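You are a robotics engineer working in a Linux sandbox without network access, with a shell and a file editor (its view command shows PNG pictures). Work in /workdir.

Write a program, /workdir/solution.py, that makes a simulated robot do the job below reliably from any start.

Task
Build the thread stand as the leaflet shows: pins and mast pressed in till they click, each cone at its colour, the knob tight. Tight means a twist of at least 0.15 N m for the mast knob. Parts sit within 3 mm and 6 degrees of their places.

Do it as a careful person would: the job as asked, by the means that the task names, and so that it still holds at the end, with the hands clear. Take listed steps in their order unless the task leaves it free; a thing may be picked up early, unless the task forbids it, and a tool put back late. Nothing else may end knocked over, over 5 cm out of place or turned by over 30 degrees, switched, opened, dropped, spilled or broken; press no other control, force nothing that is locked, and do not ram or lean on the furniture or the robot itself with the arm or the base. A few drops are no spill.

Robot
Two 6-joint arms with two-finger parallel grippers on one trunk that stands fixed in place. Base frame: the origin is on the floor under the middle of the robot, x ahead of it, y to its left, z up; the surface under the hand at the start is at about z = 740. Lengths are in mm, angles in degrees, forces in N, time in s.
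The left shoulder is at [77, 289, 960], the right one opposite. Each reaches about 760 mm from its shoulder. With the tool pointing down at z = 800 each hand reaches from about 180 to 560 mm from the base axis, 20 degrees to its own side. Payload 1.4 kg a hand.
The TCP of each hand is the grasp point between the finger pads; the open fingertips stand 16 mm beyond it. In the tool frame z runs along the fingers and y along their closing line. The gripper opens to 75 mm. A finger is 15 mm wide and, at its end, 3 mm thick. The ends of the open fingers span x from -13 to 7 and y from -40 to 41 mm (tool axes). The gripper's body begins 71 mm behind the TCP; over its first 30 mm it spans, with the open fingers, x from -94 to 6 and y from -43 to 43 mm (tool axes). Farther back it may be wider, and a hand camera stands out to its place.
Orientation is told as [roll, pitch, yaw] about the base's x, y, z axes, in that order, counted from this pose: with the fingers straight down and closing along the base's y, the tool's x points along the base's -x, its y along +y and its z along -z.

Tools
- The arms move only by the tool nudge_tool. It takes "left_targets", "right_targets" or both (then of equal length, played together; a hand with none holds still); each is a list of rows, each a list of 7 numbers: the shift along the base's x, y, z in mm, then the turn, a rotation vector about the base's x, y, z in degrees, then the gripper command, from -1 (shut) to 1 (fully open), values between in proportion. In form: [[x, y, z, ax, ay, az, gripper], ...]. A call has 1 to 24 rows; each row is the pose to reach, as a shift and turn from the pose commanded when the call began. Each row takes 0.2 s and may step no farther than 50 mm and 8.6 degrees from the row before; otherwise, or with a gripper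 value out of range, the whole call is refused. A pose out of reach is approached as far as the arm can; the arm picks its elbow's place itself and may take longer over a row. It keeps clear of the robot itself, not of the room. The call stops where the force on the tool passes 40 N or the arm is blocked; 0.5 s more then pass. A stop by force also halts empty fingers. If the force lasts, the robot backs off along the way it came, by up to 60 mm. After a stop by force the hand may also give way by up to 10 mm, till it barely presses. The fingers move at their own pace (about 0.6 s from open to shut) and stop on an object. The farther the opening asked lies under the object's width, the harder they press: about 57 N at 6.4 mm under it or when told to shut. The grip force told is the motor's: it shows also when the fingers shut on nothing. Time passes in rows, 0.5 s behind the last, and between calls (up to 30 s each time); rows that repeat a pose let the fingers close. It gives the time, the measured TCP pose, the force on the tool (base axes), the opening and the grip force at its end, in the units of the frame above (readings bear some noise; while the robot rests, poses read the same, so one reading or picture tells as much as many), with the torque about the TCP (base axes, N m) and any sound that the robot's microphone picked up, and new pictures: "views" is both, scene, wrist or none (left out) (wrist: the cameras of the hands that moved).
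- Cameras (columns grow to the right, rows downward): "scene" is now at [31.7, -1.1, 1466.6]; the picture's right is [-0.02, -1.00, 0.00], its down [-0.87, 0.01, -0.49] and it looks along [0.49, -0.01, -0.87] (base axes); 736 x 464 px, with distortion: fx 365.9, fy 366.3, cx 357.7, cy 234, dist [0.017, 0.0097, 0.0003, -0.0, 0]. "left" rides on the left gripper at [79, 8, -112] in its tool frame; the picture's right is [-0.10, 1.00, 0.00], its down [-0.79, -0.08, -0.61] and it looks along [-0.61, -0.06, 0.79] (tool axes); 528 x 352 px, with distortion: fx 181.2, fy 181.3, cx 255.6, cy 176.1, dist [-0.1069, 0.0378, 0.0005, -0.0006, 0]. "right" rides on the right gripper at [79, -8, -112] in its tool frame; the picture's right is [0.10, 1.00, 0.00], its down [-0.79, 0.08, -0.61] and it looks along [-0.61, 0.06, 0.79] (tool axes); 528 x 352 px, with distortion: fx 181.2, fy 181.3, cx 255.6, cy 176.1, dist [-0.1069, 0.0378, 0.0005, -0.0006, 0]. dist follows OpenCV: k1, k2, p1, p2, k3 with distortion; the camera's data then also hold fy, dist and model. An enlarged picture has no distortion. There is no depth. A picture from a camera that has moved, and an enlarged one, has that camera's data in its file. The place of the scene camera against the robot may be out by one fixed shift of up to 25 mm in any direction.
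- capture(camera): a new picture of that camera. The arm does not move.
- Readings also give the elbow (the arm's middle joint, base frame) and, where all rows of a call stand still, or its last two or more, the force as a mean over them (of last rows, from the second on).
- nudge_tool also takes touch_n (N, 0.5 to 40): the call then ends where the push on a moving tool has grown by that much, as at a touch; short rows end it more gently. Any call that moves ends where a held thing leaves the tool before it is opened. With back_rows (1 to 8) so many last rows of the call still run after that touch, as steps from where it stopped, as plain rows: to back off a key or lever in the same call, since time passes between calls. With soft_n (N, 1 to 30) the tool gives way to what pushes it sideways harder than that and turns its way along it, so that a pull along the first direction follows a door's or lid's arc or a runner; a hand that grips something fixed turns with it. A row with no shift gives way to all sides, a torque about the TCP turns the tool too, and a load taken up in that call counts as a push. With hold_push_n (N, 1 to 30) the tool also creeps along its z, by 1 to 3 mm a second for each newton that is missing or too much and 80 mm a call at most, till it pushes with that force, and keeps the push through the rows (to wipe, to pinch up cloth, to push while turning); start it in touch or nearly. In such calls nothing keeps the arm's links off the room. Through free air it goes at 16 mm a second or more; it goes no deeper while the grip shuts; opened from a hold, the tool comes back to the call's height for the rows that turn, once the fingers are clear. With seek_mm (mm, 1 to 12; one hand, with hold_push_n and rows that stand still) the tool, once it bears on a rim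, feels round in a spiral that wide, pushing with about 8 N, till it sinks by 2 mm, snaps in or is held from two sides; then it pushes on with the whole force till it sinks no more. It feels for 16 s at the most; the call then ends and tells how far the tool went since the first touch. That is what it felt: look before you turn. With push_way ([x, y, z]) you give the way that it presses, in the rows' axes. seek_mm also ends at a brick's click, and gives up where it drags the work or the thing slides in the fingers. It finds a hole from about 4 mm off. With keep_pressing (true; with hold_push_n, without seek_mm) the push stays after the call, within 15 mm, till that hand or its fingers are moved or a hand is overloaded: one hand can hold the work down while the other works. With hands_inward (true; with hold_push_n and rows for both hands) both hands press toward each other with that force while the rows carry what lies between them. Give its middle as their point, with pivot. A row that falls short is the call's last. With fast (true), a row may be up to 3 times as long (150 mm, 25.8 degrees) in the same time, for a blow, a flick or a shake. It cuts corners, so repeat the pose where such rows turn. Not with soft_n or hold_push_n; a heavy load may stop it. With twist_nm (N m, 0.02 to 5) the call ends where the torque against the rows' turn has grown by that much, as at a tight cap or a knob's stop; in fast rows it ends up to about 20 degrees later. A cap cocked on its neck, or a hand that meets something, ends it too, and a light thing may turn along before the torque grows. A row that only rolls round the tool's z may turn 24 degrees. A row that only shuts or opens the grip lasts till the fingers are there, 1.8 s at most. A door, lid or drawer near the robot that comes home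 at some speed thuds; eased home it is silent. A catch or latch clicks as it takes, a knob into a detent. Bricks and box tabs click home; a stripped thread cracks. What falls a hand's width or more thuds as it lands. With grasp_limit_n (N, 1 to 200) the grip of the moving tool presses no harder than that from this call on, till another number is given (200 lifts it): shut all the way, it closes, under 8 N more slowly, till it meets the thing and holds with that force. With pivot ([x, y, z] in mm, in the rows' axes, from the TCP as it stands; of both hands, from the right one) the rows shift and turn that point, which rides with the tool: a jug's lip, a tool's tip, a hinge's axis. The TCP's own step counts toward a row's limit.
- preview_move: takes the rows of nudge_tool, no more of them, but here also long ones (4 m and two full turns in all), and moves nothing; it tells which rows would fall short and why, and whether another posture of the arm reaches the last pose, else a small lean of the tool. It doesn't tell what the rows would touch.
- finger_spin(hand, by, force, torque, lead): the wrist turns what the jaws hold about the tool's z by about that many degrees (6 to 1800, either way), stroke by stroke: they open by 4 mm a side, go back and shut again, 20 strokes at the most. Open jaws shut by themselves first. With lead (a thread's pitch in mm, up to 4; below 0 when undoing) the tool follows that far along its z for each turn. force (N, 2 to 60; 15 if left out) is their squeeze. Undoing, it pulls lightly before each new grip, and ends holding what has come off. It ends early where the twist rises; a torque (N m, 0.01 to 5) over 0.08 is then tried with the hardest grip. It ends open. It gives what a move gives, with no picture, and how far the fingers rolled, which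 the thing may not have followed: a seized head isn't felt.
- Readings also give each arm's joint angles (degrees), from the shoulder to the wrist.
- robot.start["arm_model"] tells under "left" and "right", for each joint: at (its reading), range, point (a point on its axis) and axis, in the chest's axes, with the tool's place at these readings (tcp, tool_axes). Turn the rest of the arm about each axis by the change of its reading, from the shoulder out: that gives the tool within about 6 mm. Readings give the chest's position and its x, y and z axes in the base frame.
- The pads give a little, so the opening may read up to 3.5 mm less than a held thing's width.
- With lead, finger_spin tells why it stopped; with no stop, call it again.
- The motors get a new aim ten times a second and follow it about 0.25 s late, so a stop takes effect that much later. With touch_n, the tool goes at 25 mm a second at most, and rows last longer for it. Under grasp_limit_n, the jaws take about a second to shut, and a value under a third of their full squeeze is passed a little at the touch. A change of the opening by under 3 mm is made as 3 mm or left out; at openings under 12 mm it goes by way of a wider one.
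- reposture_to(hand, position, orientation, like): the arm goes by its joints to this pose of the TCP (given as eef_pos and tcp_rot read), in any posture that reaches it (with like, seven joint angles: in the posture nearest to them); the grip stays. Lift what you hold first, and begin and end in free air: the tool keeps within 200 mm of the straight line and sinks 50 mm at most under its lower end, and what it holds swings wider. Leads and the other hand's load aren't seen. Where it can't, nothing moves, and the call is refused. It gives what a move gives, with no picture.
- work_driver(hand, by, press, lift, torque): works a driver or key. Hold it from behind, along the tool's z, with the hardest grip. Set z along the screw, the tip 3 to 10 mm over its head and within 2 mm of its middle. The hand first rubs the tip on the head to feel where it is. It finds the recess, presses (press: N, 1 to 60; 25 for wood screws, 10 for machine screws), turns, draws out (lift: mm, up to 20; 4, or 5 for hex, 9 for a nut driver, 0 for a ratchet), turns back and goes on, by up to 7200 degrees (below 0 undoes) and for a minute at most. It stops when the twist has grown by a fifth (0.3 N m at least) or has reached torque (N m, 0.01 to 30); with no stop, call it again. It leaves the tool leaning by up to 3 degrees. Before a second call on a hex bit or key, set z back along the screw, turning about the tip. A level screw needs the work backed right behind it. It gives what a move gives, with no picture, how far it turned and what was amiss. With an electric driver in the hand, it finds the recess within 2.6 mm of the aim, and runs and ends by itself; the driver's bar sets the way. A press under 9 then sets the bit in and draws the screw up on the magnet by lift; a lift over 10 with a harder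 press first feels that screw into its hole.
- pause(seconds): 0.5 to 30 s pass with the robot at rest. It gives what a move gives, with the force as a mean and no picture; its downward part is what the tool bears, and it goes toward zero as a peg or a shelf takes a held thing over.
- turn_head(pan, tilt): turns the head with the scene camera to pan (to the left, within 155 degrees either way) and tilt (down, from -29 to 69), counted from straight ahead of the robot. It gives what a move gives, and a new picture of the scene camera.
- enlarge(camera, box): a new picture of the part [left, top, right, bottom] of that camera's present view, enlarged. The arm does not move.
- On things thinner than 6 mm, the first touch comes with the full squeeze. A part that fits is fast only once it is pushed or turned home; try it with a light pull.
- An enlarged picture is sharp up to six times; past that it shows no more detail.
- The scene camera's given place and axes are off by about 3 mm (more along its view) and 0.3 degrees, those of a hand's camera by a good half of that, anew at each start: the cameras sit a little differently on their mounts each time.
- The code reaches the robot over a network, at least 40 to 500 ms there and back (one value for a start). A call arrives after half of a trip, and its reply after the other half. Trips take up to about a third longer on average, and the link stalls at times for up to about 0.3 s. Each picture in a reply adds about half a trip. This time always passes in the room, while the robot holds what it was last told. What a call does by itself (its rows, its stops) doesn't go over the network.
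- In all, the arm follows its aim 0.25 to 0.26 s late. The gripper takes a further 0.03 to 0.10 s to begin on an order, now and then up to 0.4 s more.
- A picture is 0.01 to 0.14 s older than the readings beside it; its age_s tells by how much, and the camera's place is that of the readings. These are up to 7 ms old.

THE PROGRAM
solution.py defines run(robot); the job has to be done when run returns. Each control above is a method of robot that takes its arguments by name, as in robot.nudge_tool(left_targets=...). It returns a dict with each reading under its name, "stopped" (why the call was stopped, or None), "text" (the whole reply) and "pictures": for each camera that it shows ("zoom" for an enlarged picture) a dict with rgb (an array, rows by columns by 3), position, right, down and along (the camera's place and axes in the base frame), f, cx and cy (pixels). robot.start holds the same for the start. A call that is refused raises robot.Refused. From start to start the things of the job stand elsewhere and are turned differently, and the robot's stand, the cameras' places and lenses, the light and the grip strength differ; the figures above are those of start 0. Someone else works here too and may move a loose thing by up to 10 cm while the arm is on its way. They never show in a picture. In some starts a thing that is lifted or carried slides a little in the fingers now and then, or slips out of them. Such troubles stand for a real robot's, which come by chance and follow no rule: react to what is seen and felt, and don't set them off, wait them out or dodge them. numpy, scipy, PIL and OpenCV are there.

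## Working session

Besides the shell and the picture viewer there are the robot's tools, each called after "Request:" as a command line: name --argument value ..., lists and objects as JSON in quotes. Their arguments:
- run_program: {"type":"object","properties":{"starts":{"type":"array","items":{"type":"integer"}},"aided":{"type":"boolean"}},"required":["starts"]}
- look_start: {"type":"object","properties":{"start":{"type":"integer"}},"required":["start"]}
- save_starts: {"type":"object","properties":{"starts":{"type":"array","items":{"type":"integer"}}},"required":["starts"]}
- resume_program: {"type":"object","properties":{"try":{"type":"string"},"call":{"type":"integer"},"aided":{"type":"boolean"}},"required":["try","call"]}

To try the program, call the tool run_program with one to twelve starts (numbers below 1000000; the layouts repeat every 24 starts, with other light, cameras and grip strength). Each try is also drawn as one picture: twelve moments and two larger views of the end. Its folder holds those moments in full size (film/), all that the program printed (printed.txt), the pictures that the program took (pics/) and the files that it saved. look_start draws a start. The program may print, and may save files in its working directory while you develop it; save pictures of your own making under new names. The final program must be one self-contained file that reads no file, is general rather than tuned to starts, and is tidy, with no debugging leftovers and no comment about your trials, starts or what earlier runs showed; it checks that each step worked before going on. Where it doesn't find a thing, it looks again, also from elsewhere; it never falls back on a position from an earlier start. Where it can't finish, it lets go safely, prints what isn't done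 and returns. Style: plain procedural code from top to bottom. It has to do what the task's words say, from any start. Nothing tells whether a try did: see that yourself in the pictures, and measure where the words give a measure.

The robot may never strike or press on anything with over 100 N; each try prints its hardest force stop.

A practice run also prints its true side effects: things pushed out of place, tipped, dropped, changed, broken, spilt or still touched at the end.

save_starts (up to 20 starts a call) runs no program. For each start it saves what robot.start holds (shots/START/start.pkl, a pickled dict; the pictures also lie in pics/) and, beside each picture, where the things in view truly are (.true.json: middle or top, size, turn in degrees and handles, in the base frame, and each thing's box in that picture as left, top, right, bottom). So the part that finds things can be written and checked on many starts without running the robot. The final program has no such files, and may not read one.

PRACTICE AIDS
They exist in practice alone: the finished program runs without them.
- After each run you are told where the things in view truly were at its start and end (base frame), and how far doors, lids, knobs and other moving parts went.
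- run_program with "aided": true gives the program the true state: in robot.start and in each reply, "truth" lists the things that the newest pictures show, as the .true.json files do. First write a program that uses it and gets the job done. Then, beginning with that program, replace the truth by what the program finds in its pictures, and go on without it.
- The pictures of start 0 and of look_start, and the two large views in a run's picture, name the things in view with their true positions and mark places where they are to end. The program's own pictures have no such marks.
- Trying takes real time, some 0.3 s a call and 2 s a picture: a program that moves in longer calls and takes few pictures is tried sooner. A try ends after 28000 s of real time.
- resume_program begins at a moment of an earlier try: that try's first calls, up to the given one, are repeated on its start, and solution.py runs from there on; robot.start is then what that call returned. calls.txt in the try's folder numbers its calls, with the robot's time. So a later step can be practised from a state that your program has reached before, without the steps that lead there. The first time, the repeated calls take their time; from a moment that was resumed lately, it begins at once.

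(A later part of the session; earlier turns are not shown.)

```bash
cd /workdir/dev; cat src/10_head.py src/20_arms.py src/70_plan.py
```

```text
"""Builds the thread stand of the leaflet with two soft arms.

Everything is measured in pictures.  The head camera finds the base and the parts; the hand cameras
find the base again and so tell where the hands truly are, which the motors' readings do not.
Lengths are in mm, angles in degrees.
"""
import contextlib
import functools
import itertools

import cv2
import numpy as np
from scipy.linalg import block_diag
from scipy.ndimage import gaussian_filter1d

UP = np.array([0., 0., 1.])
EYE3 = np.eye(3)
DOWN = np.diag([-1., 1., -1.])
HANDS = ('left', 'right')

# Heights of the table, the mat on it and the top of the stand's base.
TABLE, MAT, DECK = 740., 751., 769.
PIN_HOLES = (122., 52., -52., -122.)

# The state of a run: the robot, its last reading, both arms and all that has been found.
S = {}


class Trouble(Exception):
    """A step did not work out."""


# ---------------------------------------------------------------- geometry

def turn(vector):
    return cv2.Rodrigues(np.radians(np.asarray(vector, float)))[0]


def turn_of(matrix):
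    return np.degrees(cv2.Rodrigues(np.asarray(matrix, float))[0].ravel())


def length(vector):
    return float(np.linalg.norm(vector))


def unit(vector):
    return vector / max(length(vector), 1e-9)


def heading(vector):
    return float(np.degrees(np.arctan2(vector[1], vector[0])))


def wrapped(angle, period=360.):
    return (angle + period / 2) % period - period / 2


def about_z(angle):
    return turn([0, 0, angle])


def leaning(yaw, tilt):
    """The tool pointing down, its tip swung outward by tilt toward the direction yaw."""
    return about_z(yaw) @ turn([0, -tilt, 0]) @ DOWN


def swing(start, end):
    """The shortest turn that brings one direction onto another."""
    axis = np.cross(start, end)
    return turn(unit(axis) * np.degrees(np.arctan2(length(axis), start @ end)))


def compose(a, b):
    """A pose is a place and three axes; both may be stacks of many."""
    return a[0] + (a[1] @ np.asarray(b[0], float)[..., None])[..., 0], a[1] @ b[1]


def inverse(a):
    back = np.swapaxes(a[1], -1, -2)
    return -(back @ a[0][..., None])[..., 0], back


def stacked(poses):
    return np.array([pose[0] for pose in poses]), np.array([pose[1] for pose in poses])


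def raised(pose, height):
    return pose[0] + height * UP, pose[1]


def shifted(pose, shift):
    return pose[0] + shift, pose[1]


def between(a, b, share):
    return a[0] + share * (b[0] - a[0]), turn(share * turn_of(b[1] @ a[1].T)) @ a[1]


def difference(a, b):
    """The shift and the turn that lead from pose b to pose a."""
    return np.r_[a[0] - b[0], turn_of(a[1] @ b[1].T)]


def displaced(pose, step):
    return pose[0] + step[:3], turn(step[3:]) @ pose[1]


def jacobian(function, x, step=1e-3):
    value = function(x)
    return value, np.stack([(function(x + step * e) - value) / step for e in np.eye(len(x))], -1)


# ---------------------------------------------------------------- the arms

UPPER_ARM, FOREARM, FOREARM_BEND, WRIST = 264., 252.24, 13.76, 74.
TCP_FROM_WRIST = np.array([44., 0., 166.3])
JOINT_LOW = np.array([-140., -80., 2., -88., 2., -118.])
JOINT_HIGH = np.array([140., 115., 175., 88., 178., 118.])
JOINT_PLAY = np.array([.05, .27, .12, .52, .52, .55])

# Spread of the errors of a reading: six joint offsets, a shift, the camera's mount (shift and turn)
# and a remainder (shift and turn) that holds only near the present posture.
ERROR_SPREAD = np.array([.6, .6, .6, 3, 3, 3, 15, 15, 15, .4, .4, .4, .3, .3, .3, .7, .7, .7, .17, .17, .17])

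# What play in the joints or a load can add to that remainder.
SLACK = np.r_[np.zeros(15), 3, 3, 3, .8, .8, .8]


def side_of(hand):
    return 1. if hand == 'right' else -1.


def other(hand):
    return 'left' if hand == 'right' else 'right'


def shoulder(hand):
    return S[hand]['shoulder']


def joints(hand, pose):
    """The joint angles for a read pose, and how far the arm is stretched between shoulder and wrist."""
    side = side_of(hand)
    x, y, z = np.moveaxis(pose[0] - pose[1] @ TCP_FROM_WRIST - shoulder(hand), -1, 0)
    azimuth = np.arctan2(y, x)
    ahead, left, up = np.moveaxis(pose[1], (-2, -1), (0, 1))
    outward = np.cos(azimuth) * ahead + np.sin(azimuth) * left
    across = np.cos(azimuth) * left - np.sin(azimuth) * ahead
    sway = -np.arcsin(np.clip(across[2], -1, 1))
    pitch = np.arctan2(outward[2], up[2]) % (2 * np.pi)
    roll = np.arctan2(across[0], across[1])
    out, high = np.hypot(x, y) - 20 - WRIST * np.sin(pitch), z - WRIST * np.cos(pitch)
    stretch = np.hypot(out, high)
    bend = np.arccos(np.clip((stretch ** 2 - UPPER_ARM ** 2 - FOREARM ** 2) / (2 * UPPER_ARM * FOREARM), -1, 1))
    slope = np.arctan2(out, high) - np.arctan2(FOREARM * np.sin(bend), UPPER_ARM + FOREARM * np.cos(bend))
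    elbow = bend + np.radians(FOREARM_BEND)
    angles = [side * azimuth, slope, elbow, pitch - slope - elbow, np.pi / 2 + side * sway, side * roll]
    return np.degrees(np.stack(angles, -1)), stretch


def forward(hand, angles):
    side = side_of(hand)
    slopes = np.radians([angles[1], angles[1] + angles[2] - FOREARM_BEND, angles[1:4].sum()])
    links = np.array([UPPER_ARM, FOREARM, WRIST])
    plane = about_z(side * angles[0])
    axes = plane @ turn([0, angles[1:4].sum(), 0]) @ turn([side * (angles[4] - 90), 0, 0]) @ about_z(side * angles[5])
    wrist = shoulder(hand) + plane @ [20 + links @ np.sin(slopes), 0, links @ np.cos(slopes)]
    return wrist + axes @ TCP_FROM_WRIST, axes


def true_of(hand, read, errors=None):
    """Where the tool truly is at a read pose."""
    e = S[hand]['errors'] if errors is None else errors
    place, axes = forward(hand, joints(hand, read)[0] + e[:6])
    return displaced((place + e[6:9] + axes @ e[9:12], axes @ turn(e[12:15])), e[15:])


def joints_for(hand, true):
    """The joint readings at which the tool truly has a pose, and the arm's stretch there."""
    e = S[hand]['errors']
    place, axes = displaced(true, -e[15:])
    axes = axes @ turn(-e[12:15])
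    angles, stretch = joints(hand, (place - e[6:9] - axes @ e[9:12], axes))
    return angles - e[:6], stretch


def reach_margin(hand, true):
    """What is left to the arm's limits at a pose, in mm of stretch or thirds of a degree."""
    angles, stretch = joints_for(hand, true)
    angular = 3 * np.minimum(angles - JOINT_LOW, JOINT_HIGH - angles).min(-1)
    return np.minimum(np.minimum(512 - stretch, stretch - 170), angular)


def reading(hand):
    roll, pitch, yaw = S['reading'][hand + '_tcp_rot']
    axes = about_z(yaw) @ turn([0, pitch, 0]) @ turn([roll, 0, 0]) @ DOWN
    return np.array(S['reading'][hand + '_eef_pos'], float), axes


def tool(hand):
    return true_of(hand, reading(hand))


def opening(hand):
    return float(S['reading'][hand + '_gripper_width'])


def start_arms():
    for hand in HANDS:
        start = S['robot'].start
        picture = start['pictures'][hand]
        read = reading(hand)
        axis = np.array(start['chest position'], float) + start['arm_model'][hand]['point'][0]
        S[hand] = dict(
            shoulder=np.array([axis[0], axis[1], start['chest position'][2]]), command=read, grip=1., holds=None,
            lost=False, errors=np.zeros(21), doubt=np.diag(ERROR_SPREAD ** 2), checked_at=None, lens=picture,
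            mount=compose(inverse(read), camera_pose(picture)))


def read_angles(hand):
    return joints(hand, reading(hand))[0]


def send(hand, reads, grips=None, views='none', **options):
    """Plays read poses, 24 rows to a call, till something stops the hand; returns the last reply."""
    arm = S[hand]
    grips = [arm['grip']] * len(reads) if grips is None else grips
    for first in range(0, len(reads), 24):
        last = min(first + 24, len(reads)) - 1
        rows = [[float(v) for v in (*difference(reads[k], arm['command']), grips[k])] for k in range(first, last + 1)]
        S['reading'] = reply = S['robot'].nudge_tool(**{hand + '_targets': rows}, views=views, **options)
        S['heard'] += reply['text'].partition('heard:')[2].partition('\n')[0]
        arm['command'], arm['grip'] = reads[last], grips[last]
        if reply['stopped'] or 'out of reach' in reply['text']:
            arm['command'] = reading(hand)
            arm['lost'] = arm['lost'] or 'left the tool' in (reply['stopped'] or '')
            break
    return reply


def rows_to(start, end, shift=48., angle=8.3):
    step = difference(end, start)
    count = int(np.ceil(max(length(step[:3]) / shift, length(step[3:]) / angle, 1e-6)))
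    return [between(start, end, (k + 1) / count) for k in range(count)]


def drive(hand, postures, rest=1, **options):
    """Commands one set of joint angles after the other, and repeats the last."""
    reads = [S[hand]['command']]
    for angles in postures:
        reads += rows_to(reads[-1], forward(hand, angles))
    return send(hand, reads[1:] + reads[-1:] * rest, **options)


def move(hand, *poses, shift=38., **options):
    """Moves through true poses, with a little more for the joints' friction; returns why it stopped."""
    path = [tool(hand)]
    for pose in poses:
        path += rows_to(path[-1], pose, shift, 7.)
    angles = joints_for(hand, stacked(path))[0]
    return drive(hand, angles[1:] + JOINT_PLAY * np.clip(np.diff(angles, axis=0) / .1, -1, 1), **options)['stopped']


def anchor(hand):
    """In free air a command lies no farther off than the joints' friction allows; returns the rest, taken as sag."""
    angles = read_angles(hand)
    lead = joints(hand, S[hand]['command'])[0] - angles
    allowed = np.clip(lead, -JOINT_PLAY, JOINT_PLAY)
    S[hand]['command'] = forward(hand, angles + allowed)
    return lead - allowed


def is_hindered():
    """Whether the last move fell short of a pose out of reach, or had the forearm leaning on something."""
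    return any(words in S['reading']['text'] for words in ('out of reach', 'leant on'))


def miss_of(hand, goal, point):
    """The way from a point of the tool to where a pose would have it."""
    return compose(goal, (point, EYE3))[0] - compose(tool(hand), (point, EYE3))[0]


def joint_slopes(hand, angles, point):
    """How a point of the tool moves with each joint, in mm a degree."""
    return jacobian(lambda a: compose(forward(hand, a), (point, EYE3))[0], angles)[1]


def settle(hand, goal, within=1., point=(0, 0, 0), along=UP, tries=12):
    """Creeps up to a true pose till a point of the tool is near a line through its place, or the tool touches.

    The wrist's joints stick too much for small steps, so these are left to the first three.
    Where the arm stays behind by more than it can sag, something is in its way and the push is taken back.
    """
    behind = np.zeros(6)
    for attempt in range(tries):
        behind += anchor(hand)
        angles, miss = read_angles(hand), miss_of(hand, goal, point)
        slopes = joint_slopes(hand, angles, point)
        if length(slopes @ behind) > 18:
            note('say', 'WOUND UP', behind, slopes @ behind)  #DEV
            drive(hand, [angles - behind], rest=2)
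            anchor(hand)
            break
        askew = length(difference(goal, tool(hand))[3:]) > 1.2 + attempt / 10
        if length(miss - miss[2] * along) < within + attempt / 15 and abs(miss[2]) < 1.5 + attempt / 10 and not askew:
            break
        way = joints_for(hand, goal)[0] - angles if askew else np.r_[.8 * np.linalg.solve(slopes[:, :3], miss), 0, 0, 0]
        target = angles + way + JOINT_PLAY * np.clip(way / .1, -1, 1)
        if drive(hand, [target], rest=2, touch_n=10)['stopped'] or is_hindered():
            break
    note('settle', hand, attempt, miss - miss[2] * along, miss[2], difference(goal, tool(hand))[3:])  #DEV


def grip_for(width):
    return float(np.clip(width / 37.5 - 1, -1, 1))


def set_opening(hand, width, **options):
    return send(hand, [S[hand]['command']] * 2, [grip_for(width)] * 2, **options)


# ---------------------------------------------------------------- planning

# Points of the pads (x and z in the tool's axes), from their middle to the corners of their tip.
PADS = ((-2.5, 2), (-2.5, 7), (-2.5, 11), (1.5, 12.7), (-6, 12.7), (2.6, 13.6))

# Where a thing may be taken: how far along its y, how high, from which side, and what that costs.
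HOLDS = {
    'pin': ((0, 60, 0, 0), (0, 48, 0, .5), (0, 70, 0, .5)),
    'disc': ((0, 2.4, 0, 0), (0, 3.6, 0, 1), (0, 4.8, 0, 3)),
    'holder': ((0, 14, 0, 0), (0, 21, 0, 1)),
    'cone': ((0, 50, 0, 0), (0, 38, 0, 1), (0, 64, 0, .5), (0, 22, 0, 3)),
    'mast': tuple((0, z, yaw, cost) for z, cost in ((110, 0), (80, .5), (138, .5)) for yaw in (0, 90)),
    'bar': tuple((y, 4, 90, abs(y) / 40) for y in (-120, -90, -60, -30, 0)),
    'knob': ((0, 11.5, 0, 0),),
}
PAD_COSTS = {
    'pin': (0, .7, 2, 5, 5, 7), 'disc': (0, 0, 0, 1.5, 1.5), 'holder': (0, 0, .7, 3, 3), 'cone': (0, .7, 2, 5, 5),
    'mast': (0, .7, 2, 5, 5, 7), 'bar': (0, 0, 1, 4, 4), 'knob': (0, 0, .5, 2, 2),
}
LOW_THINGS = ('mat', 'cleats', 'base', 'pedestal', 'trestle', 'disc')
SPARE = 7.
CORNERWISE = 24.
HOP = 6.


@functools.cache
def grasps(kind):
    """All ways to hold a thing: the tool's poses in the thing's axes, the widths and the costs.

    The hand's camera should see the knob from the side, and the middle of the bar past the hand.
    A holder that lies may also be taken by its ends.
    """
    poses, widths, costs = [], [], []
    form, low, high, a, b = next(piece for piece in SHAPES[kind] if piece[2] > HOLDS[kind][0][1])
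    tilts = np.arange(-60, 61, 5.) if kind in ('disc', 'bar') else np.arange(-150, 160, 7.5)
    skews = (0, -CORNERWISE, CORNERWISE) if kind == 'bar' else (0,)
    for (y, z, yaw, cost), tilt, skew in itertools.product(HOLDS[kind], tilts, skews):
        for (x, depth), extra in zip(PADS, PAD_COSTS[kind]):
            axes = turn([0, skew, 0]) @ leaning(yaw, tilt)
            poses.append(([0, y, z] - axes @ [x, 0, depth], axes))
            widths.append(2 * (np.interp(z - 8, (low, high), (a, b)) if form == 'round' else a if yaw else b))
            costs.append(cost + extra + 8 * bool(skew) + 12 * (tilt < 0 and (kind == 'knob' or y < -80)))
    for side, (x, depth) in itertools.product((-90, 90), PADS[:3]) if kind == 'holder' else ():
        axes = turn([side, 0, 0])
        poses.append((height_of(kind) / 2 * UP - axes @ [x, 0, depth], axes))
        widths.append(height_of(kind))
        costs.append(2 + depth / 10)
    return stacked(poses), np.array(widths), np.array(costs)


def twins(kind, pose):
    """The poses that look like a pose."""
    turns = np.array([about_z(yaw) for yaw in range(0, 360, 15 if is_round(kind) else 180)])
    return compose(pose, (np.zeros((len(turns), 3)), turns))


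def way_out(thing, pose):
    """How far a thing has to be lifted from a pose till it is free."""
    holes = np.array([on_base(0, y)[0] for y in PIN_HOLES])
    if thing['kind'] in STEEL and pose[1][2, 2] > .9:
        top = DECK if ground(pose[0]) == DECK else MAT + height_of('rack' if thing['kind'] == 'pin' else 'block')
        return top - pose[0][2]
    if np.linalg.norm((holes - pose[0])[:, :2], axis=1).min() < SHAPES[thing['kind']][0][3] + 3:
        return PIN_TOP - pose[0][2]
    return max(0., on_base(0, 0, height_of('mast') - SOCKET)[0][2] - pose[0][2]) if pose[0][2] > PIN_TOP else 0.


def grasp_costs(hand, thing, pose, last=False, choices=None):
    """What each grasp costs with the thing at a pose, and the tool's pose for it.

    At their last place, discs and holders may slide down the last bit of their pin by themselves,
    while pins and the mast need the hand's camera to look down at their foot, past the cones.
    """
    poses, widths = choices or grasps(thing['kind'])[:2]
    drop = last * {'disc': 8., 'holder': 4.}.get(thing['kind'], 0.)
    places, axes = twins(thing['kind'], pose)
    tools = compose((places[:, None], axes[:, None]), poses)
    costs = np.full(tools[0].shape[:2], np.inf)
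    margin = reach_margin(hand, tools)
    able = (margin > 0) & (tools[1][..., 2, 2] < -.2) & (np.abs(tools[1][..., 2, 1]) < .55)
    able &= compose(tools, ((-2, 0, 15), EYE3))[0][..., 2] + drop > ground(pose[0], 20) - 12 * (ground(pose[0]) < DECK)
    chosen = tools[0][able], tools[1][able]
    if able.any():
        margin = np.minimum(margin[able], reach_margin(hand, raised(chosen, way_out(thing, pose) + 15)))
        points, radii = arm_points(hand, chosen, np.broadcast_to(widths + 2 * SPARE, able.shape)[able])
        points[..., 2] += drop
        others = standing_things([thing])
        wary = radii + np.minimum(np.linalg.norm(points[0] - points[0, 0], axis=1) / 15, 6) * (radii > 0)
        floor = np.minimum((points[..., 2] - wary).min(1) - TABLE, 10)
        floor = np.minimum(floor, gaps(points, wary, [t for t in others if t['kind'] in LOW_THINGS], 10.))
        able[able] = keep = (floor > -.3) & (margin > 0)
        points, floor, margin = points[keep], floor[keep], margin[keep]
    if able.any():
        tall, chosen = [t for t in others if t['kind'] not in LOW_THINGS], (tools[0][able], tools[1][able])
        gap = gaps(points, radii, tall, 25.)
        overhead = [t for t in tall if t['pose'][0][2] > pose[0][2] + 100]
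        for rise in range(15, 140, 15):  # The hand comes from above, past a guide bar that is on the mast.
            gap = np.minimum(gap, gaps(points + rise * UP, radii + 8, overhead, 25.))
        own = gaps(points, radii, [dict(thing, pose=raised(pose, drop))], 4.)
        angles, steep = joints_for(hand, chosen)[0], np.degrees(np.arccos(-chosen[1][:, 2, 2]))
        cost = 5 * np.exp(-margin / 10) + 3 * np.exp(-floor / 1.5) + 12 * np.exp(-gap / 4) + 2 * np.exp(-gap / 12)
        cost += ((angles[:, 4] - 90) / 50) ** 2 + (angles[:, 5] / 100) ** 2 + ((steep - 25) / 35) ** 2
        cost += (np.maximum(angles[:, 0], 0) / 62) ** 4
        if last and thing['kind'] in STEEL:
            eyes, looks = compose(chosen, S[hand]['mount'])
            sights = np.linspace(pose[0] + 25 * UP, eyes + 25 * UP, 30, axis=1)
            cost += 6 * np.exp(-np.maximum(gaps(sights, np.zeros(30), tall, 25.), 0) / 6) * (thing['kind'] == 'mast')
            cost += (np.maximum(looks[:, 2, 2], 0) / .13) ** 2
        costs[able] = np.where((gap > 0) & (own > 2), cost, np.inf)
    best, each = costs.argmin(0), np.arange(len(widths))
    return costs[best, each], (tools[0][best, each], tools[1][best, each])


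def free_places(thing, lying):
    """Places where a thing can be put down, to be taken anew or by the other hand."""
    kind, others = thing['kind'], standing_things([thing])
    if kind == 'bar':
        return [thing['first']] * (thing['first'] is not None)
    if kind in STEEL and not lying:
        holes = [on_base(0, y, 4 - SOCKET) for y in PIN_HOLES * (kind == 'pin')]
        return [hole for hole in holes if not any(length(hole[0] - t['pose'][0]) < 15 for t in others)]
    spots = np.array([on_base(x, y, MAT - DECK)[0] for x in range(-220, 1, 12) for y in range(-216, 217, 12)])
    far = np.max([np.linalg.norm((spots - shoulder(hand))[:, :2], axis=1) for hand in HANDS], 0)
    places = []
    rests = [rest for rest in RESTS[kind] if rest not in (STANDING, HEADSTAND)]
    for yaw, rest in itertools.product(range(0, 360, 30), rests) if lying else [(0, STANDING)]:
        axes = S['base'][1] @ about_z(yaw) @ turn(rest)
        hulls = hull_of(dict(kind=kind, pose=resting_pose(kind, axes, np.zeros(3)))) + spots[:, None]
        room = gaps(hulls, np.zeros(hulls.shape[1]), [t for t in others if t['kind'] != 'mat'], 45.)
        worth = np.where((room > 12) & on_mat(hulls, 25 if lying else 8).all(1), room - far / 10, -np.inf)
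        for _ in range(2 if lying else 4):
            if np.isfinite(worth.max()):
                best = spots[worth.argmax()]
                places.append(resting_pose(kind, axes, best))
                worth[np.linalg.norm(spots - best, axis=1) < 90] = -np.inf
    return places


def plan(thing, goal, limit=np.inf):
    """The first move of the cheapest way to bring a thing to its goal, if that costs less than the limit.

    Grasps like those that have failed with the thing cost more, so that the next try differs.
    """
    kind = thing['kind']
    (spots, turns), widths, extras = grasps(kind)
    extras = np.array([extras, extras], float)
    for side, k in thing['failures']:
        apart = np.linalg.norm(spots - spots[k], axis=1) / 20 + np.linalg.norm(turns - turns[k], axis=(1, 2)) / .4
        extras[side] += 4 * np.exp(-apart)
    places = [thing['pose'], goal]
    tables = [[grasp_costs(hand, thing, thing['pose']) for hand in HANDS],
              [grasp_costs(hand, thing, goal, True) for hand in HANDS]]
    best = None
    for stage in range(2 + (kind not in ('disc', 'bar'))):
        least = sum(min(costs.min() for costs, _ in table) for table in tables[:2])
        if least + (HOP, 2 * HOP + 3, 2 * HOP + 6)[stage] >= limit:
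            break
        for place in free_places(thing, stage == 2) if stage else ():
            places.append(place)
            tables.append([grasp_costs(hand, thing, place) for hand in HANDS])
        costs = np.array([[costs for costs, _ in table] for table in tables]) + extras / 2
        moves = costs[:, None] + costs + HOP
        rest = np.where(np.arange(len(places)) == 1, 0, np.inf)
        for _ in range(3):
            rest = np.minimum(rest, (moves.min((2, 3)) + rest).min(1))
        totals = moves[0] + rest[:, None, None]
        to, side, k = np.unravel_index(totals.argmin(), totals.shape)
        if totals.min() < limit:
            limit = totals.min()
            start, end = ((tables[at][side][1][0][k], tables[at][side][1][1][k]) for at in (0, to))
            best = dict(cost=limit, thing=thing, hand=HANDS[side], choice=(side, k), width=widths[k], take=start,
                        give=end, origin=thing['pose'], place=places[to], last=to == 1)
    return best
```

```bash
cd /workdir/dev; cat src/85_survey.py; cat lg.sh seg.sh; cat src/05_dev.py
```

```text
# ---------------------------------------------------------------- keeping track of the parts

def find(view, thing, first=False):
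    """Searches a view for a thing; returns how sure the find is.

    Steel parts are likeliest to stand in a socket.  One that stands free looks much like one that lies
    pointing just at the camera, which is rarer.
    """
    kind, rests = thing['kind'], RESTS[thing['kind']]
    finds = [search(view, thing, rests[:1], True) if kind in STEEL else search(view, thing, rests)]
    if kind in STEEL and finds[0][0] < SURE and not first:
        finds.append(search(view, thing, rests[1:]))
        if thing['handled']:
            score, pose = search(view, thing, rests[:1])
            finds.append((score + .2 * (score > SURE), pose))
    score, thing['pose'] = max(finds, key=lambda entry: entry[0])
    note('found', thing, view, score)  #DEV
    return score


def inspect(thing):
    """Checks a thing's pose in a close-up of the head camera, and makes it exact.

    A part that was felt to go home counts as there unless it shows elsewhere,
    and for one that was just put down its outline will do.
    """
    view = close_up('scene', hull_of(thing), 40)
    steady = thing['kind'] in STEEL and is_upright(thing)
    before = thing['pose']  #DEV
    score, share = score_fit(view, thing, np.ones(6) if steady else resting_spread(thing, 2.), 3.5)
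    note('say', 'inspect', tint_of(thing), score, share, difference(thing['pose'], before), thing['home'])  #DEV
    note('view', 'inspect', view, [thing])  #DEV
    if thing['home']:
        score = max(score, share + .15, .6)
    elif thing['placings'] and is_upright(thing):
        score = max(score, share)
    if score < SURE or tint_of(thing) == 'mirror' or (thing['handled'] and share < .55):
        pose, again = thing['pose'], find(view, thing)
        if again < score + .1 * (score < SURE or thing['home']):
            thing['pose'] = pose
        else:
            score, thing['home'] = again, thing['home'] and length(thing['pose'][0] - pose[0]) < 6
    thing.update(exact=True, score=score, seen=None)
    if score < .5:
        thing['pose'] = None


def take_overview():
    """A picture of the whole work place, with a map of what it tells for or against a part having come to each pixel.

    A part changes the picture wherever it comes to rest, except perhaps where one was taken from at first.
    """
    for hand in HANDS:
        park(hand)
    view = close_up('scene', [on_base(x, y, -20)[0] for x in (-300, 230) for y in (-480, 480)], 0)
    balance(view)
    now = cv2.GaussianBlur(view['image'], (0, 0), 1)
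    first = S.setdefault('backdrop', now)
    changed = np.linalg.norm(now - first, axis=2) > .015 + .05 * np.linalg.norm(now + first, axis=2)
    view['news'] = np.where(changed, .15, -.35 * S['vacant']).astype(np.float32)
    S['overview'] = view
    return view


def survey(kind):
    """Brings the poses of all loose things up to date, and those of one kind of part exactly."""
    view = take_overview()
    loose = [thing for thing in S['fixed'] + S['parts'] if thing['kind'] in RESTS and not thing['done']]
    for thing in loose:
        if thing['kind'] == kind and thing['pose'] is not None and not thing['exact']:
            inspect(thing)
        if thing['pose'] is not None and thing['seen'] and (evidence(view, thing) or 0) < .7 * thing['seen'] - .05:
            note('say', 'lost', tint_of(thing), thing['seen'], evidence(view, thing))  #DEV
            thing['pose'] = None
    for thing in loose:
        if thing['pose'] is None:
            score = find(enlarged('scene') if thing['kind'] == 'leaflet' else view, thing, thing['kind'] != kind)
            thing.update(score=score, exact=False)
            if thing['kind'] == kind and thing['pose'] is not None:
                inspect(thing)
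    for thing in loose:
        thing['seen'] = thing['pose'] and evidence(view, thing)
    note('view', 'survey', view, loose)  #DEV


def lookout(hand, spot):
    """A pose from which a hand's camera sees a spot well clear of the fingers."""
    eye, axes = S[hand]['mount']
    ray = unit(axes @ [0, -.5, 1])
    poses = []
    for tilt, height in itertools.product(range(-15, 41, 5), (990, 1030, 1070)):
        turned = leaning(heading(spot - shoulder(hand)), tilt)
        way = turned @ ray
        poses.append((spot + way * (height - spot[2]) / way[2] - turned @ eye, turned))
    return within_reach(hand, max(poses, key=lambda pose: min(reach_margin(hand, pose), 25) + 30 * -(pose[1] @ ray)[2]))


def hunt(thing):
    """Looks for a thing with the hand cameras, first where something like it was seen or where it left the hand."""
    spots = [on_base(x, y, MAT - DECK)[0] for y in (-130, -390, 130, 390) for x in (110, -50, -200)]
    if thing['last_seen'] is not None:
        spots.sort(key=lambda spot: length(spot - thing['last_seen']))
    if thing['pose'] is not None:
        spots.insert(0, middle_of(thing))
    best = (.56, None)
    for spot in spots:
        hand = min(HANDS, key=lambda side: length(spot - shoulder(side)))
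        park(other(hand))
        travel(hand, lookout(hand, spot))
        locate(hand)
        if find(close_up(hand, spot, 110), thing) > .52:
            view = close_up(hand, hull_of(thing), 40)
            best = max(best, (find(view, thing), thing['pose']), key=lambda entry: entry[0])
            note('view', 'hunt', view, [thing])  #DEV
        if best[0] > .8:
            break
    thing.update(pose=best[1], score=1., exact=True, seen=None)
#!/bin/bash
# lg.sh RUN : short story of a run
grep -E "PLAN|TROUBLE|DONE|STOPPED|lost|FAILED|SAYS.*(passed|left the|slip|thud|crack|blocked|heard: [^s])|knob height" /workdir/runs/$1/log.txt | sed -E 's/ margin [0-9-]+ J \[[^]]*\]//g; s/==== PLAN/P/; s/ grip \[[^]]*\]//; s/ cpu.*//; s/say //; s/  +/ /g; s/SAYS nudge_tool //' | cut -c1-${2:-170}
#!/bin/bash
# seg.sh RUN lo hi [width]
awk -v lo=$2 -v hi=$3 '{n=substr($1,2)+0} n>=lo && n<=hi' /workdir/runs/$1/log.txt | grep -v -E "^\S+ \S+ +(lead|travel)|None \| stops so far" | sed -E 's/ +/ /g; s/stops so far.*//; s/\[ /[/g; s/ \]/]/g; s/; the commanded pose[^|]*//; s/SAYS nudge_tool //; s/the force on the tool changed by as much as was asked/TOUCH/; s/ \((left|right) hand\)//; s/ T \[[^]]*\]//; s/ at \[[^]]*\]//; s/ (left|right) / /' | cut -c1-${4:-170}
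import pickle, time
import numpy as np, cv2
np.set_printoptions(precision=1, suppress=True, linewidth=220)
LOGF = []
def log(*a):
    if not LOGF: LOGF.append(open('log.txt', 'w'))
    t = S.get('reading', {}).get('time', 0)
    print(f'[{S.get("calls",0)} {t:.0f}s]', *[round(float(x), 2) if isinstance(x, (float, np.floating)) else x for x in a], file=LOGF[0], flush=True)
def dump(name, view, *edge_sets):
    im = np.ascontiguousarray(view['rgb'][:, :, ::-1])
    for k, e in enumerate(edge_sets):
        if len(e):
            for p in project(view, e[:, :3]): cv2.circle(im, tuple(np.round(np.clip(p,-999,9999)).astype(int)), 1 if k else 0, [(255, 0, 255), (0, 255, 0), (0, 0, 255)][k % 3], -1)
    cv2.imwrite(f'{S.get("calls",0):04d}_{name}.jpg', im, [1, 88])
def drawn(thing, view, pose=None):
    t = thing if pose is None else dict(thing, pose=pose)
    e = placed(outline(t, view['pose'][0], 3), t['pose']); return e[visible(view, e, [thing])]
def pack(v):
    if v is None: return None
    if 'jpg' not in v: v['jpg'] = cv2.imencode('.jpg', v['rgb'], [1, 96])[1]
    if 'news' in v and 'newspng' not in v: v['newspng'] = cv2.imencode('.png', (v['news'] * 100 + 50).round().astype(np.uint8))[1]
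    if 'blocked' in v and 'png' not in v: v['png'] = cv2.imencode('.png', v['blocked'])[1]
    return {k: x for k, x in v.items() if k not in ('image', 'hsv', 'even', 'rgb', 'blocked', 'news')}
def unpack(v):
    if v is None: return None
    v = dict(v); v['rgb'] = cv2.imdecode(v['jpg'], 1); v['image'] = cv2.GaussianBlur(v['rgb'].astype(np.float32) / 255, (0, 0), .6)
    v['blocked'] = cv2.imdecode(v['png'], 0) if 'png' in v else hand_mask(v) if v.get('camera') in HANDS and not isinstance(S[v['camera']]['holds'], int) else np.zeros(v['rgb'].shape[:2], np.uint8)
    if 'newspng' in v: v['news'] = (cv2.imdecode(v['newspng'], 0).astype(np.float32) - 50) / 100
    return v
def keep(name, view, **more):
    ix = lambda t: next((i for i, p in enumerate(S['parts']) if p is t), None)
    light = lambda t: {k: (pack(x) if k == 'view' else x) for k, x in t.items()}
    st = {k: S[k] for k in S if k not in ('robot', 'truth', 'second')}
    st['fixed'] = [light(t) for t in S['fixed']]; st['parts'] = [light(t) for t in S['parts']]; st['head'] = pack(S['head']); st['overview'] = pack(S.get('overview'))
    if 'backdrop' in st: st['backdrop'] = cv2.imencode('.jpg', (st['backdrop'] * 255).round().astype(np.uint8), [1, 98])[1]; st['vacant'] = cv2.imencode('.png', np.atleast_2d(st['vacant']).astype(np.uint8))[1]
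    st['reading'] = {k: x for k, x in S['reading'].items() if k not in ('pictures', 'arm_model')}
    for h in HANDS: st[h] = dict(S[h], holds=ix(S[h]['holds']), lens=pack(S[h]['lens']))
    if 'thing' in more: more['thing'] = ix(more['thing'])
    if 'second' in more: more['second'] = pack(more['second'])
    pickle.dump(dict(S=st, view=pack(view), **more), open(f'{S.get("calls",0):04d}_{name}.pkl', 'wb'))
def restore(data, robot=None):
    d = pickle.load(open(data, 'rb')) if isinstance(data, str) else pickle.loads(data); S.clear(); S.update(d['S']); S['head'] = unpack(S['head']); S['overview'] = unpack(S.get('overview'))
    if 'backdrop' in S: S['backdrop'] = cv2.imdecode(S['backdrop'], 1).astype(np.float32) / 255; S['vacant'] = cv2.imdecode(S['vacant'], 0).astype(np.float32)
    for t in S['fixed']:
        if t['kind'] == 'plate': t.update(kind='chest', pose=((shoulder('left') + shoulder('right')) / 2 - [32, 0, 180], EYE3))
    for t in S['fixed'] + S['parts']:
        t['view'] = unpack(t.get('view'))
        for k, x in dict(first=None, last_seen=None, missed_at=None, handled=False, home=False, done=False, failures=[], hunts=0, placings=0, bumped=False).items(): t.setdefault(k, x)
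    for h in HANDS: S[h]['lens'] = unpack(S[h]['lens']); S[h]['holds'] = None if S[h]['holds'] is None else S['parts'][S[h]['holds']]
    S['second'] = unpack(d.get('second'))
    if robot is not None: S['robot'] = Spy(robot)
    return unpack(d['view']), (S['parts'][d['thing']] if d.get('thing') is not None else None)
def note(what, *a):
    if what in ('settle', 'travel', 'say', 'odd'): log(what, *a)
    if what == 'locate':
        view, edges, spread, x, share, count = a
        log('locate', view['camera'], 'WIDE' if spread > 1 else '', x, share, count)
    if what == 'located' and not a[0]['located']: log('locate FAILED'); dump('nolocate', a[0], marks_in(a[0]))
    if what == 'before':
        name, thing, views = a; S['was'] = thing['pose']
        keep(name, views[0], thing=thing, **({'second': views[1]} if name == 'held' and len(views) > 1 else {}))
    if what == 'after':
        name, thing, views, share, hand = a; t = inverse(tool(hand)) if name == 'held' else (np.zeros(3), EYE3)
        log(name, tint_of(thing), difference(compose(t, thing['pose']), compose(t, S['was'])), share, 'ev', evidence(views[0], thing), 'w', opening(hand))
        for k, view in enumerate(views[:1 + (name == 'held')]): dump(name + 'H' * k, view, drawn(thing, view, S['was']), drawn(thing, view))
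    if what == 'state': state(*a)
    if what == 'look':
        hand, thing = a
        if thing['kind'] in STEEL: p = held_pose(hand); v = close_up(hand, p[0], 30); dump('gauge', v, drawn(thing, v, p))
    if what == 'press':
        hand, force, goal, give = a; r = S['reading']; q = read_angles(hand)
        state(hand, f'press {force}', goal)
        _, J = jacobian(lambda x: difference(forward(hand, x), forward(hand, q)), q)
        tau = np.degrees(J[:3].T @ r[hand + '_force']) / 1000 + J[3:].T @ r[hand + '_ft_torque']
        log('   lead', joints(hand, S[hand]['command'])[0] - q, 'tau', tau, 'off', q - joints_for(hand, goal)[0])
    if what == 'plan':
        m = a[0]; h = m['hand']
        one = lambda t: f"tilt {np.degrees(np.arccos(-t[1][2,2])):.0f} margin {reach_margin(h,t):.0f} J {joints_for(h,t)[0].round()}"
        log('==== PLAN', tint_of(m['thing']), h, m['cost'], 'from', (m['thing']['pose'][0] - S['base'][0]).round(), 'up' if is_upright(m['thing']) else 'LYING', 'to', (m['place'][0] - S['base'][0]).round(), 'last' if m['last'] else 'VIA', 'grip', compose(inverse(m['thing']['pose']), m['take'])[0], one(m['take']), '>', one(m['give']), f'cpu {time.process_time():.0f}')
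    if what == 'found':
        thing, view, score = a; log('found', tint_of(thing), score, *([(thing['pose'][0] - S['base'][0]).round(), thing['pose'][1][:, 2]] if thing['pose'] else []))
    if what == 'view':
        name, view, things = a; dump(name, view, *[np.vstack([drawn(t, view) for t in things if t['pose'] is not None] + [np.zeros((0, 12))])]); keep(name, view)
class Spy:
    def __init__(s, robot): s.r = robot; s.start = robot.start; s.Refused = robot.Refused
    def __getattr__(s, name):
        def call(**kw):
            S['calls'] = S.get('calls', 0) + 1
            r = getattr(s.r, name)(**kw)
            if name == 'nudge_tool':
                with open('trace.pkl', 'ab') as f: pickle.dump((S['calls'], kw, {k: x for k, x in r.items() if k not in ('pictures', 'text', 'truth')}, {h: (S[h]['command'], S[h]['shoulder']) for h in HANDS}), f)
            if 'truth' in r: S['truth'] = r['truth']
            known = ('time', 'left_', 'right_', 'chest', 'head', 'left joints', 'right joints')
            extra = [l for l in r['text'].split('\n') if not l.startswith(known)]
            if name != 'enlarge' and (extra or r['stopped']): log('  SAYS', name, r['stopped'], '|', ' | '.join(l for l in extra if not r['stopped'] or r['stopped'] not in l))
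            return r
        return call
def state(hand, tag='', goal=None):
    r = S['reading']; t = tool(hand)
    log(tag, hand, 'at', t[0], 'miss' if goal else '', difference(t, goal) if goal else '', 'F', r[hand + '_force'], 'T', r[hand + '_ft_torque'], 'w', r[hand + '_gripper_width'], 'g', r[hand + '_grip_force'])
```

```bash
cd /workdir/dev; ./lg.sh 033_start133 220 | tail -50; echo; ./seg.sh 033_start133 570 680 200
```

```text
[145 229s] P pin right 6.66 from [ 55. -258. -18.] up to [ 0. -122. -12.] last tilt 22 > tilt 23
[196 293s] DONE pin [ 0.3 -0. 0.2]
[201 293s] P disc left 8.22 from [-110. 325. -10.] up to [ 0. -122. 0.] last tilt 20 > tilt 20
[254 366s] DONE disc [-0.2 0.5 0. ]
[254 366s] P disc left 7.8 from [-110. 240. -10.] up to [ 0. -52. 0.] last tilt 15 > tilt 15
[286 417s] DONE disc [ 0.8 -0.3 0. ]
[286 417s] P disc left 8.4 from [-195. 325. -10.] up to [-0. 52. 0.] last tilt 5 > tilt 5
[312 458s] DONE disc [0.6 0.8 0. ]
[312 458s] P disc left 8.16 from [-195. 240. -10.] up to [ -0. 122. 0.] last tilt 5 > tilt 5
[337 495s] DONE disc [1. 0.2 0. ]
[342 495s] P holder left 8.49 from [-142. -176. -18.] up to [ -0. 122. 5.] last tilt 23 > tilt 23
[371 545s] DONE holder [1.4 0.3 0. ]
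[371 545s] P holder right 8.59 from [ -53. -289. -18.] up to [-0. 52. 5.] last tilt 38 > tilt 38
[404 597s] DONE holder [ 0.5 -0.9 -0. ]
[404 597s] P holder right 7.86 from [ -65. -228. -18.] up to [ 0. -52. 5.] last tilt 23 > tilt 23
[432 640s] DONE holder [ 0.2 -0.9 0. ]
[432 640s] P holder right 7.65 from [-106. -327. -18.] up to [ 0. -122. 5.] last tilt 15 > tilt 15
[461 681s] DONE holder [ 0.5 0.7 -0. ]
[466 681s] P blue left 7.17 from [ 72. 219. -18.] up to [ 0. -122. 5.] last tilt 30 > tilt 30
[494 735s] DONE blue [-0.3 -1.1 -0. ]
[494 735s] P red left 7.02 from [-25. 241. -18.] up to [ 0. -52. 5.] last tilt 30 > tilt 30
[519 779s] DONE red [ 1.8 0.3 -0. ]
[519 779s] P green left 6.88 from [101. 360. -18.] up to [-0. 52. 5.] last tilt 23 > tilt 23
[521 787s] locate FAILED
[548 827s] DONE green [ 1.1 0.7 -0. ]
[548 827s] P yellow left 7.05 from [-15. 344. -18.] up to [ -0. 122. 5.] last tilt 30 > tilt 30
[573 866s] DONE yellow [ 0.2 0.6 -0. ]
[578 866s] DONE yellow [ 0.2 0.6 -0. ]
[578 866s] DONE green [ 1. 0.7 -0. ]
[578 866s] DONE red [ 1.5 0.4 -0. ]
[578 866s] DONE blue [-0.3 -1.1 -0. ]
[580 866s] P mast right 14.9 from [-190. -311. -18.] up to [ 0. 0. -12.] last tilt 37 > tilt 38
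[595 894s] TROUBLE the right hand does not get to its place
[697 1001s] P mirror right 30.29 from [-167. -173. -11.] LYING to [-112. -148. -11.] VIA tilt 30 > tilt 30
[706 1036s] TROUBLE the mast lies badly in the fingers
[723 1060s] P mirror right 33.46 from [-202. -195. -13.] LYING to [ 0. 0. -12.] last tilt 22 > tilt 68
[756 1127s] DONE mast [-0.4 0.1 0.1]
[761 1127s] DONE yellow [ 0.2 0.6 -0. ]
[761 1127s] DONE green [ 1.8 -0.9 -0. ]
[761 1127s] DONE red [ 1.6 0.5 -0. ]
[761 1127s] DONE blue [-0.2 -1. -0. ]
[763 1127s] P bar left 9.81 from [-170. 10. -10.] up to [ 0. 0. 148.] last tilt 20 > tilt 20
[793 1170s] DONE bar [0.6 0.1 0. ]
[795 1170s] P knob left 9.53 from [-123. -229. -18.] up to [ 0. 0. 162.] last tilt 22 > tilt 23
[934 1327s] TROUBLE the knob does not go into its place
[947 1349s] P knob right 10.03 from [-123. -228. -18.] up to [ 0. 0. 162.] last tilt 38 > tilt 38
[975 1387s] None | heard: thud
[976 1388s] None | heard: thud
[977 1390s] None | heard: thud
[988 1422s] STOPPED the left hand does not get to its place ['knob', 'last check']

[573 866s] say inspect yellow 1.06 0.85 [0.2 0.6 -0. -0.1 0.2 -0.] False
[573 866s] say DONE yellow [0.2 0.6 -0.]
[575 866s] say inspect yellow 1.06 0.85 [0.2 0.6 -0. -0.1 0.2 0.] False
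[576 866s] say inspect green 0.99 0.84 [1. 0.7 -0. -0. -0. 0.] False
[577 866s] say inspect red 1.02 0.84 [1.5 0.4 -0. -0.1 -0.1 -0.] False
[578 866s] say inspect blue 0.99 0.86 [-0.3 -1.1 -0. -0. 0.2 0.] False
[578 866s] say DONE yellow [0.2 0.6 -0.]
[578 866s] say DONE green [1. 0.7 -0.]
[578 866s] say DONE red [1.5 0.4 -0.]
[578 866s] say DONE blue [-0.3 -1.1 -0.]
[580 866s] say inspect mast 0.75 0.86 [0.1 -0. 0.1 -0.1 -0. -0.2] False
[580 866s] ==== PLAN mast 14.9 from [-190. -311. -18.] up to [0. 0. -12.] last grip [0. -3.2 110.1] tilt 37 margin 66 J [-4. -3. 139. 53. 55. -92.] > tilt 38 margin 44 J [36. 49. 63. 49. 63. -45.] cpu
[583 876s] locate [0.3 0. 0. -0.4 -0.4 0.] 0.83 190
[583 876s] locate WIDE [-1.1 0.4 -0. -0.5 -0.7 0.1] 0.85 194
[584 876s] take mast [-0.2 0.5 1.6 0.8 0.6 -0.4] 0.88 ev 0.89 w 24.5
[585 878s] settle 1 [-1.3 0.2 0.] -0.22 [0.1 0.5 -0.]
[589 886s] settle 3 [-0.2 0.8 0.] 0.13 [0.1 0.7 0.2]
[590 888s] shut miss [-0.6 -0.7 -0.1 -0.1 -0.5 -0.3] F [-0.8, 1.0, -0.7] w 9.2 g 60.7
[593 890s] None | hand out of reach, approached as far as the arm can: row 5 (row 5: joint 4 at its end (1 is at the shoulder); short by 28.0 mm and 5.0 degrees)
[593 892s] say FELL SHORT [206.8 321.6 -119.2 -6.6 18.5 0.8]
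[594 892s] None | hand out of reach, approached as far as the arm can: row 1 (row 1: joint 4 at its end (1 is at the shoulder); short by 23.0 mm and 1.0 degrees)
[594 893s] say FELL SHORT [207.5 320.7 -120.8 -6.6 18.7 0.4]
[595 893s] None | hand out of reach, approached as far as the arm can: row 1 (row 1: joint 4 at its end (1 is at the shoulder); short by 22.0 mm and 1.0 degrees)
[595 894s] say FELL SHORT [207.6 320.7 -120.9 -6.6 18.7 0.4]
[595 894s] say TROUBLE the hand does not get to its place
[595 894s] say putting back [-190. -310.5 -16.3]
[597 896s] locate [0.4 0.1 -0.3 -0.2 -0.3 -0.1] 0.83 168
[597 896s] locate WIDE [-0.4 0.9 -0.9 -0.2 -0.5 -0.1] 0.84 171
[599 896s] say head [0.3 0.3 -0.] 1.0
[599 896s] held mast [0.4 0.6 -1.1 -0.5 0.2 0.] 0.99 ev 0.99 w 9.2
[599 896s] say offer 0 0
[601 899s] locate [0.3 0.3 -0.4 -0. -0. 0.1] 0.82 159
[601 899s] locate WIDE [0.3 2.3 -1.2 0. -0.2 0.2] 0.82 160
[604 904s] settle 3 [-0.2 -0.4 0.] -0.81 [-0.2 -0.9 -0.2]
[605 905s] say dipped [-1.2 -6.2 -0.6] [1.5, -4.4, 21.1]
[607 907s] locate WIDE [-0.1 0.9 1.6 0.2 -1.3 -0.3] 0.83 163
[608 907s] say dip [-4.8 -10. -2.2] read [-1.4 -8.5 -0.1] tilt 5.37 [0.1, -4.8, 22.7]
[608 907s] say foot is lower -2.25
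[611 910s] locate [0. 0.2 0. -0.1 -0.2 -0.] 0.83 167
[611 910s] locate WIDE [-0.8 0.8 -0.3 -0.1 -0.3 -0.1] 0.84 170
[613 910s] say head [0.3 0.2 -0.] 0.94
[613 910s] held mast [7. -0.3 -8.8 0.1 4.8 -0.2] 0.99 ev 0.98 w 9.2
[613 910s] say groups [0.59, 0.99]
[613 910s] say offer 0 0
[615 914s] locate [0.4 0.3 -0. -0.1 -0.1 0.1] 0.82 160
[615 914s] locate WIDE [0.5 0.9 -0.3 -0.2 -0.5 0.2] 0.82 160
[618 918s] settle 3 [0.1 -0.4 0.] -0.5 [0.1 0.7 -0.2]
[619 920s] say dipped [-1.2 -9.8 -1.7] [1.3, -4.4, 18.8]
[621 922s] locate WIDE [0.4 0.7 -0. 0.2 -0.6 -0.1] 0.83 175
[622 922s] say dip [-4.2 -12.9 -2.3] read [-2.7 -11.7 -1.6] tilt 6.61 [0.5, -2.7, 17.2]
[622 922s] say foot is lower -2.27
[625 925s] locate [0.4 0.1 -0.2 -0.1 -0.2 -0.1] 0.83 175
[625 925s] locate WIDE [0.4 0.7 -0.6 -0.1 -0.3 -0.1] 0.85 178
[627 925s] say head [0.3 0.2 -0.] 0.95
[627 925s] held mast [8.5 -0.3 -12.8 0.1 6.4 -0.] 1.0 ev 0.98 w 9.2
[627 925s] say groups [np.float32(0.18), 1.0]
[627 925s] say replan [1. -1.5 -0.4 12.1 0.4 -0.8] [2.9]
[627 925s] say offer 1.5 0
[629 928s] locate [0.5 0.3 0. -0.1 -0.1 0.1] 0.83 172
[629 928s] locate WIDE [0.5 1. -0.1 -0.2 -0.5 0.3] 0.83 174
[632 933s] settle 3 [0.8 -0.4 0.] -0.34 [0.1 -0.7 -1.]
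[633 934s] say dipped [-0.8 -13.5 -1.4] [1.5, -4.6, 17.2]
[635 937s] locate WIDE [1. 0.5 0.1 0.1 -1. -0.3] 0.83 180
[636 937s] say dip [-3.7 -15.7 -2.4] read [-0.7 -15. -1.8] tilt 8.88 [1.4, -4.6, 17.4]
[636 937s] say foot is lower -2.37
[639 940s] locate [0.5 0.1 -0.1 -0.2 -0.2 -0.] 0.84 182
[639 940s] locate WIDE [0.2 -0. -0.6 -0.2 -0.5 0.1] 0.84 185
[641 940s] say head [0.3 0.1 0.] 0.95
[641 940s] held mast [7.4 0.2 -9.2 -0. 6.8 0.1] 0.79 ev 0.91 w 9.2
[641 940s] say groups [0.47, 0.79]
[641 940s] say offer -1.5 0
[643 944s] locate [0.6 0.2 0. -0.1 -0.1 0.2] 0.83 174
[643 944s] locate WIDE [0.5 0.5 -0.2 -0.2 -0.4 0.4] 0.83 176
[644 944s] None | hand out of reach, approached as far as the arm can: row 1 (row 1: joint 6 at its end (1 is at the shoulder); short by 8.0 mm and 2.0 degrees)
[644 945s] settle 0 [19.5 -1.7 0.] -3.1 [0.4 -2.1 1.]
[645 946s] say dipped [13.5 -16.4 -0.] [3.0, -3.0, 11.7]
[646 946s] None | hand out of reach, approached as far as the arm can: row 4 (row 4: joint 6 at its end (1 is at the shoulder); short by 4.0 mm and 1.0 degrees)
[647 948s] locate WIDE [0.6 -0.2 -0.4 -0. -0.5 0.] 0.81 176
[648 948s] say dip [11.3 -17.1 -0.1] read [12.3 -17.3 -0.4] tilt 9.07 [-0.6, -0.4, 5.4]
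[650 950s] None | hand out of reach, approached as far as the arm can: row 2 (row 2: joint 6 at its end (1 is at the shoulder); short by 7.0 mm and 4.0 degrees)
[651 951s] locate [0.4 -0. -0.2 -0.1 -0.2 -0.1] 0.85 182
[651 951s] locate WIDE [0.3 -0.2 -0.5 -0.1 -0.4 -0.] 0.85 183
[653 951s] say head [0.3 0.2 0.] 1.0
[653 951s] held mast [2.5 -0.1 -4.3 0.1 2.2 -0.1] 0.76 ev 0.97 w 9.2
[653 951s] say groups [0.63, 0.76]
[653 951s] say offer 0 1.3
[654 951s] None | hand out of reach, approached as far as the arm can: row 1 (row 1: joint 6 at its end (1 is at the shoulder); short by 8.0 mm and 2.0 degrees)
[655 954s] locate [0.3 0.1 -0. -0. -0.1 0.] 0.84 180
[655 954s] locate WIDE [0.2 -0.2 -0.1 -0.1 -0.3 0.1] 0.84 180
[656 954s] None | hand out of reach, approached as far as the arm can: row 1 (row 1: joint 6 at its end (1 is at the shoulder); short by 18.0 mm and 3.0 degrees)
[656 955s] settle 0 [25.5 -10.7 0.] -15.84 [0.8 -2. 0.9]
[657 956s] say dipped [27.3 -13.3 8.2] [-0.8, 1.3, 0.9]
[658 956s] None | hand out of reach, approached as far as the arm can: row 16 (row 16: joint 6 at its end (1 is at the shoulder); short by 3.0 mm and 1.0 degrees)
[659 960s] locate WIDE [-0.5 1.7 -0.2 0.2 -0.3 0.3] 0.79 146
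[660 960s] say dip [23.1 -6.1 1.5] read [21.3 -4.3 2.] tilt 14.93 [-4.1, 1.4, 1.0]
[662 962s] None | hand out of reach, approached as far as the arm can: row 1 (row 1: joint 6 at its end (1 is at the shoulder); short by 4.0 mm and 3.0 degrees)
[663 963s] locate [0.3 0.3 0. -0. -0.1 0.2] 0.83 170
[663 963s] locate WIDE [0.3 1. -0.3 -0. -0.4 0.4] 0.84 170
[665 963s] say head [0.3 0.1 0.] 0.95
[665 963s] held mast [2. 0.5 -2.7 -0.2 0.1 0.3] 0.82 ev 0.98 w 9.2
[665 963s] say offer 0 -1.3
[666 963s] None | hand out of reach, approached as far as the arm can: row 2 (row 2: joint 6 at its end (1 is at the shoulder); short by 7.0 mm and 4.0 degrees)
[667 966s] locate [0.2 0. -0.2 -0.1 -0.1 -0.1] 0.83 174
[667 966s] locate WIDE [-0.5 -0.1 -0.7 -0.1 -0.4 -0.1] 0.84 177
[668 966s] None | hand out of reach, approached as far as the arm can: row 1 (row 1: joint 6 at its end (1 is at the shoulder); short by 16.0 mm and 6.0 degrees)
[668 967s] settle 0 [17.3 -9.1 0.] -13.81 [0.1 -4.4 0.8]
[669 968s] say dipped [20.3 -23.4 0.] [1.4, -1.0, 9.8]
[670 968s] None | hand out of reach, approached as far as the arm can: row 4 (row 4: joint 6 at its end (1 is at the shoulder); short by 4.0 mm and 1.0 degrees)
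[671 970s] locate WIDE [0.3 0.5 -0.2 -0. -0.4 0.1] 0.8 156
[672 970s] say dip [18.3 -24.2 -0.4] read [18.3 -23.9 -0.5] tilt 14.8 [-1.8, 1.5, 0.4]
[674 972s] None | hand out of reach, approached as far as the arm can: row 2 (row 2: joint 6 at its end (1 is at the shoulder); short by 7.0 mm and 4.0 degrees)
[675 973s] locate [0.4 0.2 0.1 -0.1 -0.2 0.] 0.84 171
[675 973s] locate WIDE [0.3 0.4 -0.2 -0.1 -0.4 0.1] 0.84 173
[677 973s] say head [0.3 0.1 0.] 1.0
[677 973s] held mast [-2.3 -0.3 -3.5 0.1 0.2 -0.1] 0.86 ev 0.94 w 9.2
[677 973s] say groups [np.float32(0.5), np.float32(0.51), 0.86]
[677 973s] say offer 2.8 0
[678 973s] None | hand out of reach, approached as far as the arm can: row 2 (row 2: joint 6 at its end (1 is at the shoulder); short by 9.0 mm and 3.0 degrees)
[679 977s] locate [0.3 0.1 -0.1 -0. -0.1 0.] 0.84 176
[679 977s] locate WIDE [-0.1 -0. -0.5 -0. -0.3 0.] 0.84 178
[680 977s] None | hand out of reach, approached as far as the arm can: row 1 (row 1: joint 6 at its end (1 is at the shoulder); short by 16.0 mm and 4.0 degrees)
[680 978s] settle 0 [26.1 -16.1 0.] -15.84 [-1. -3.5 0.9]
```

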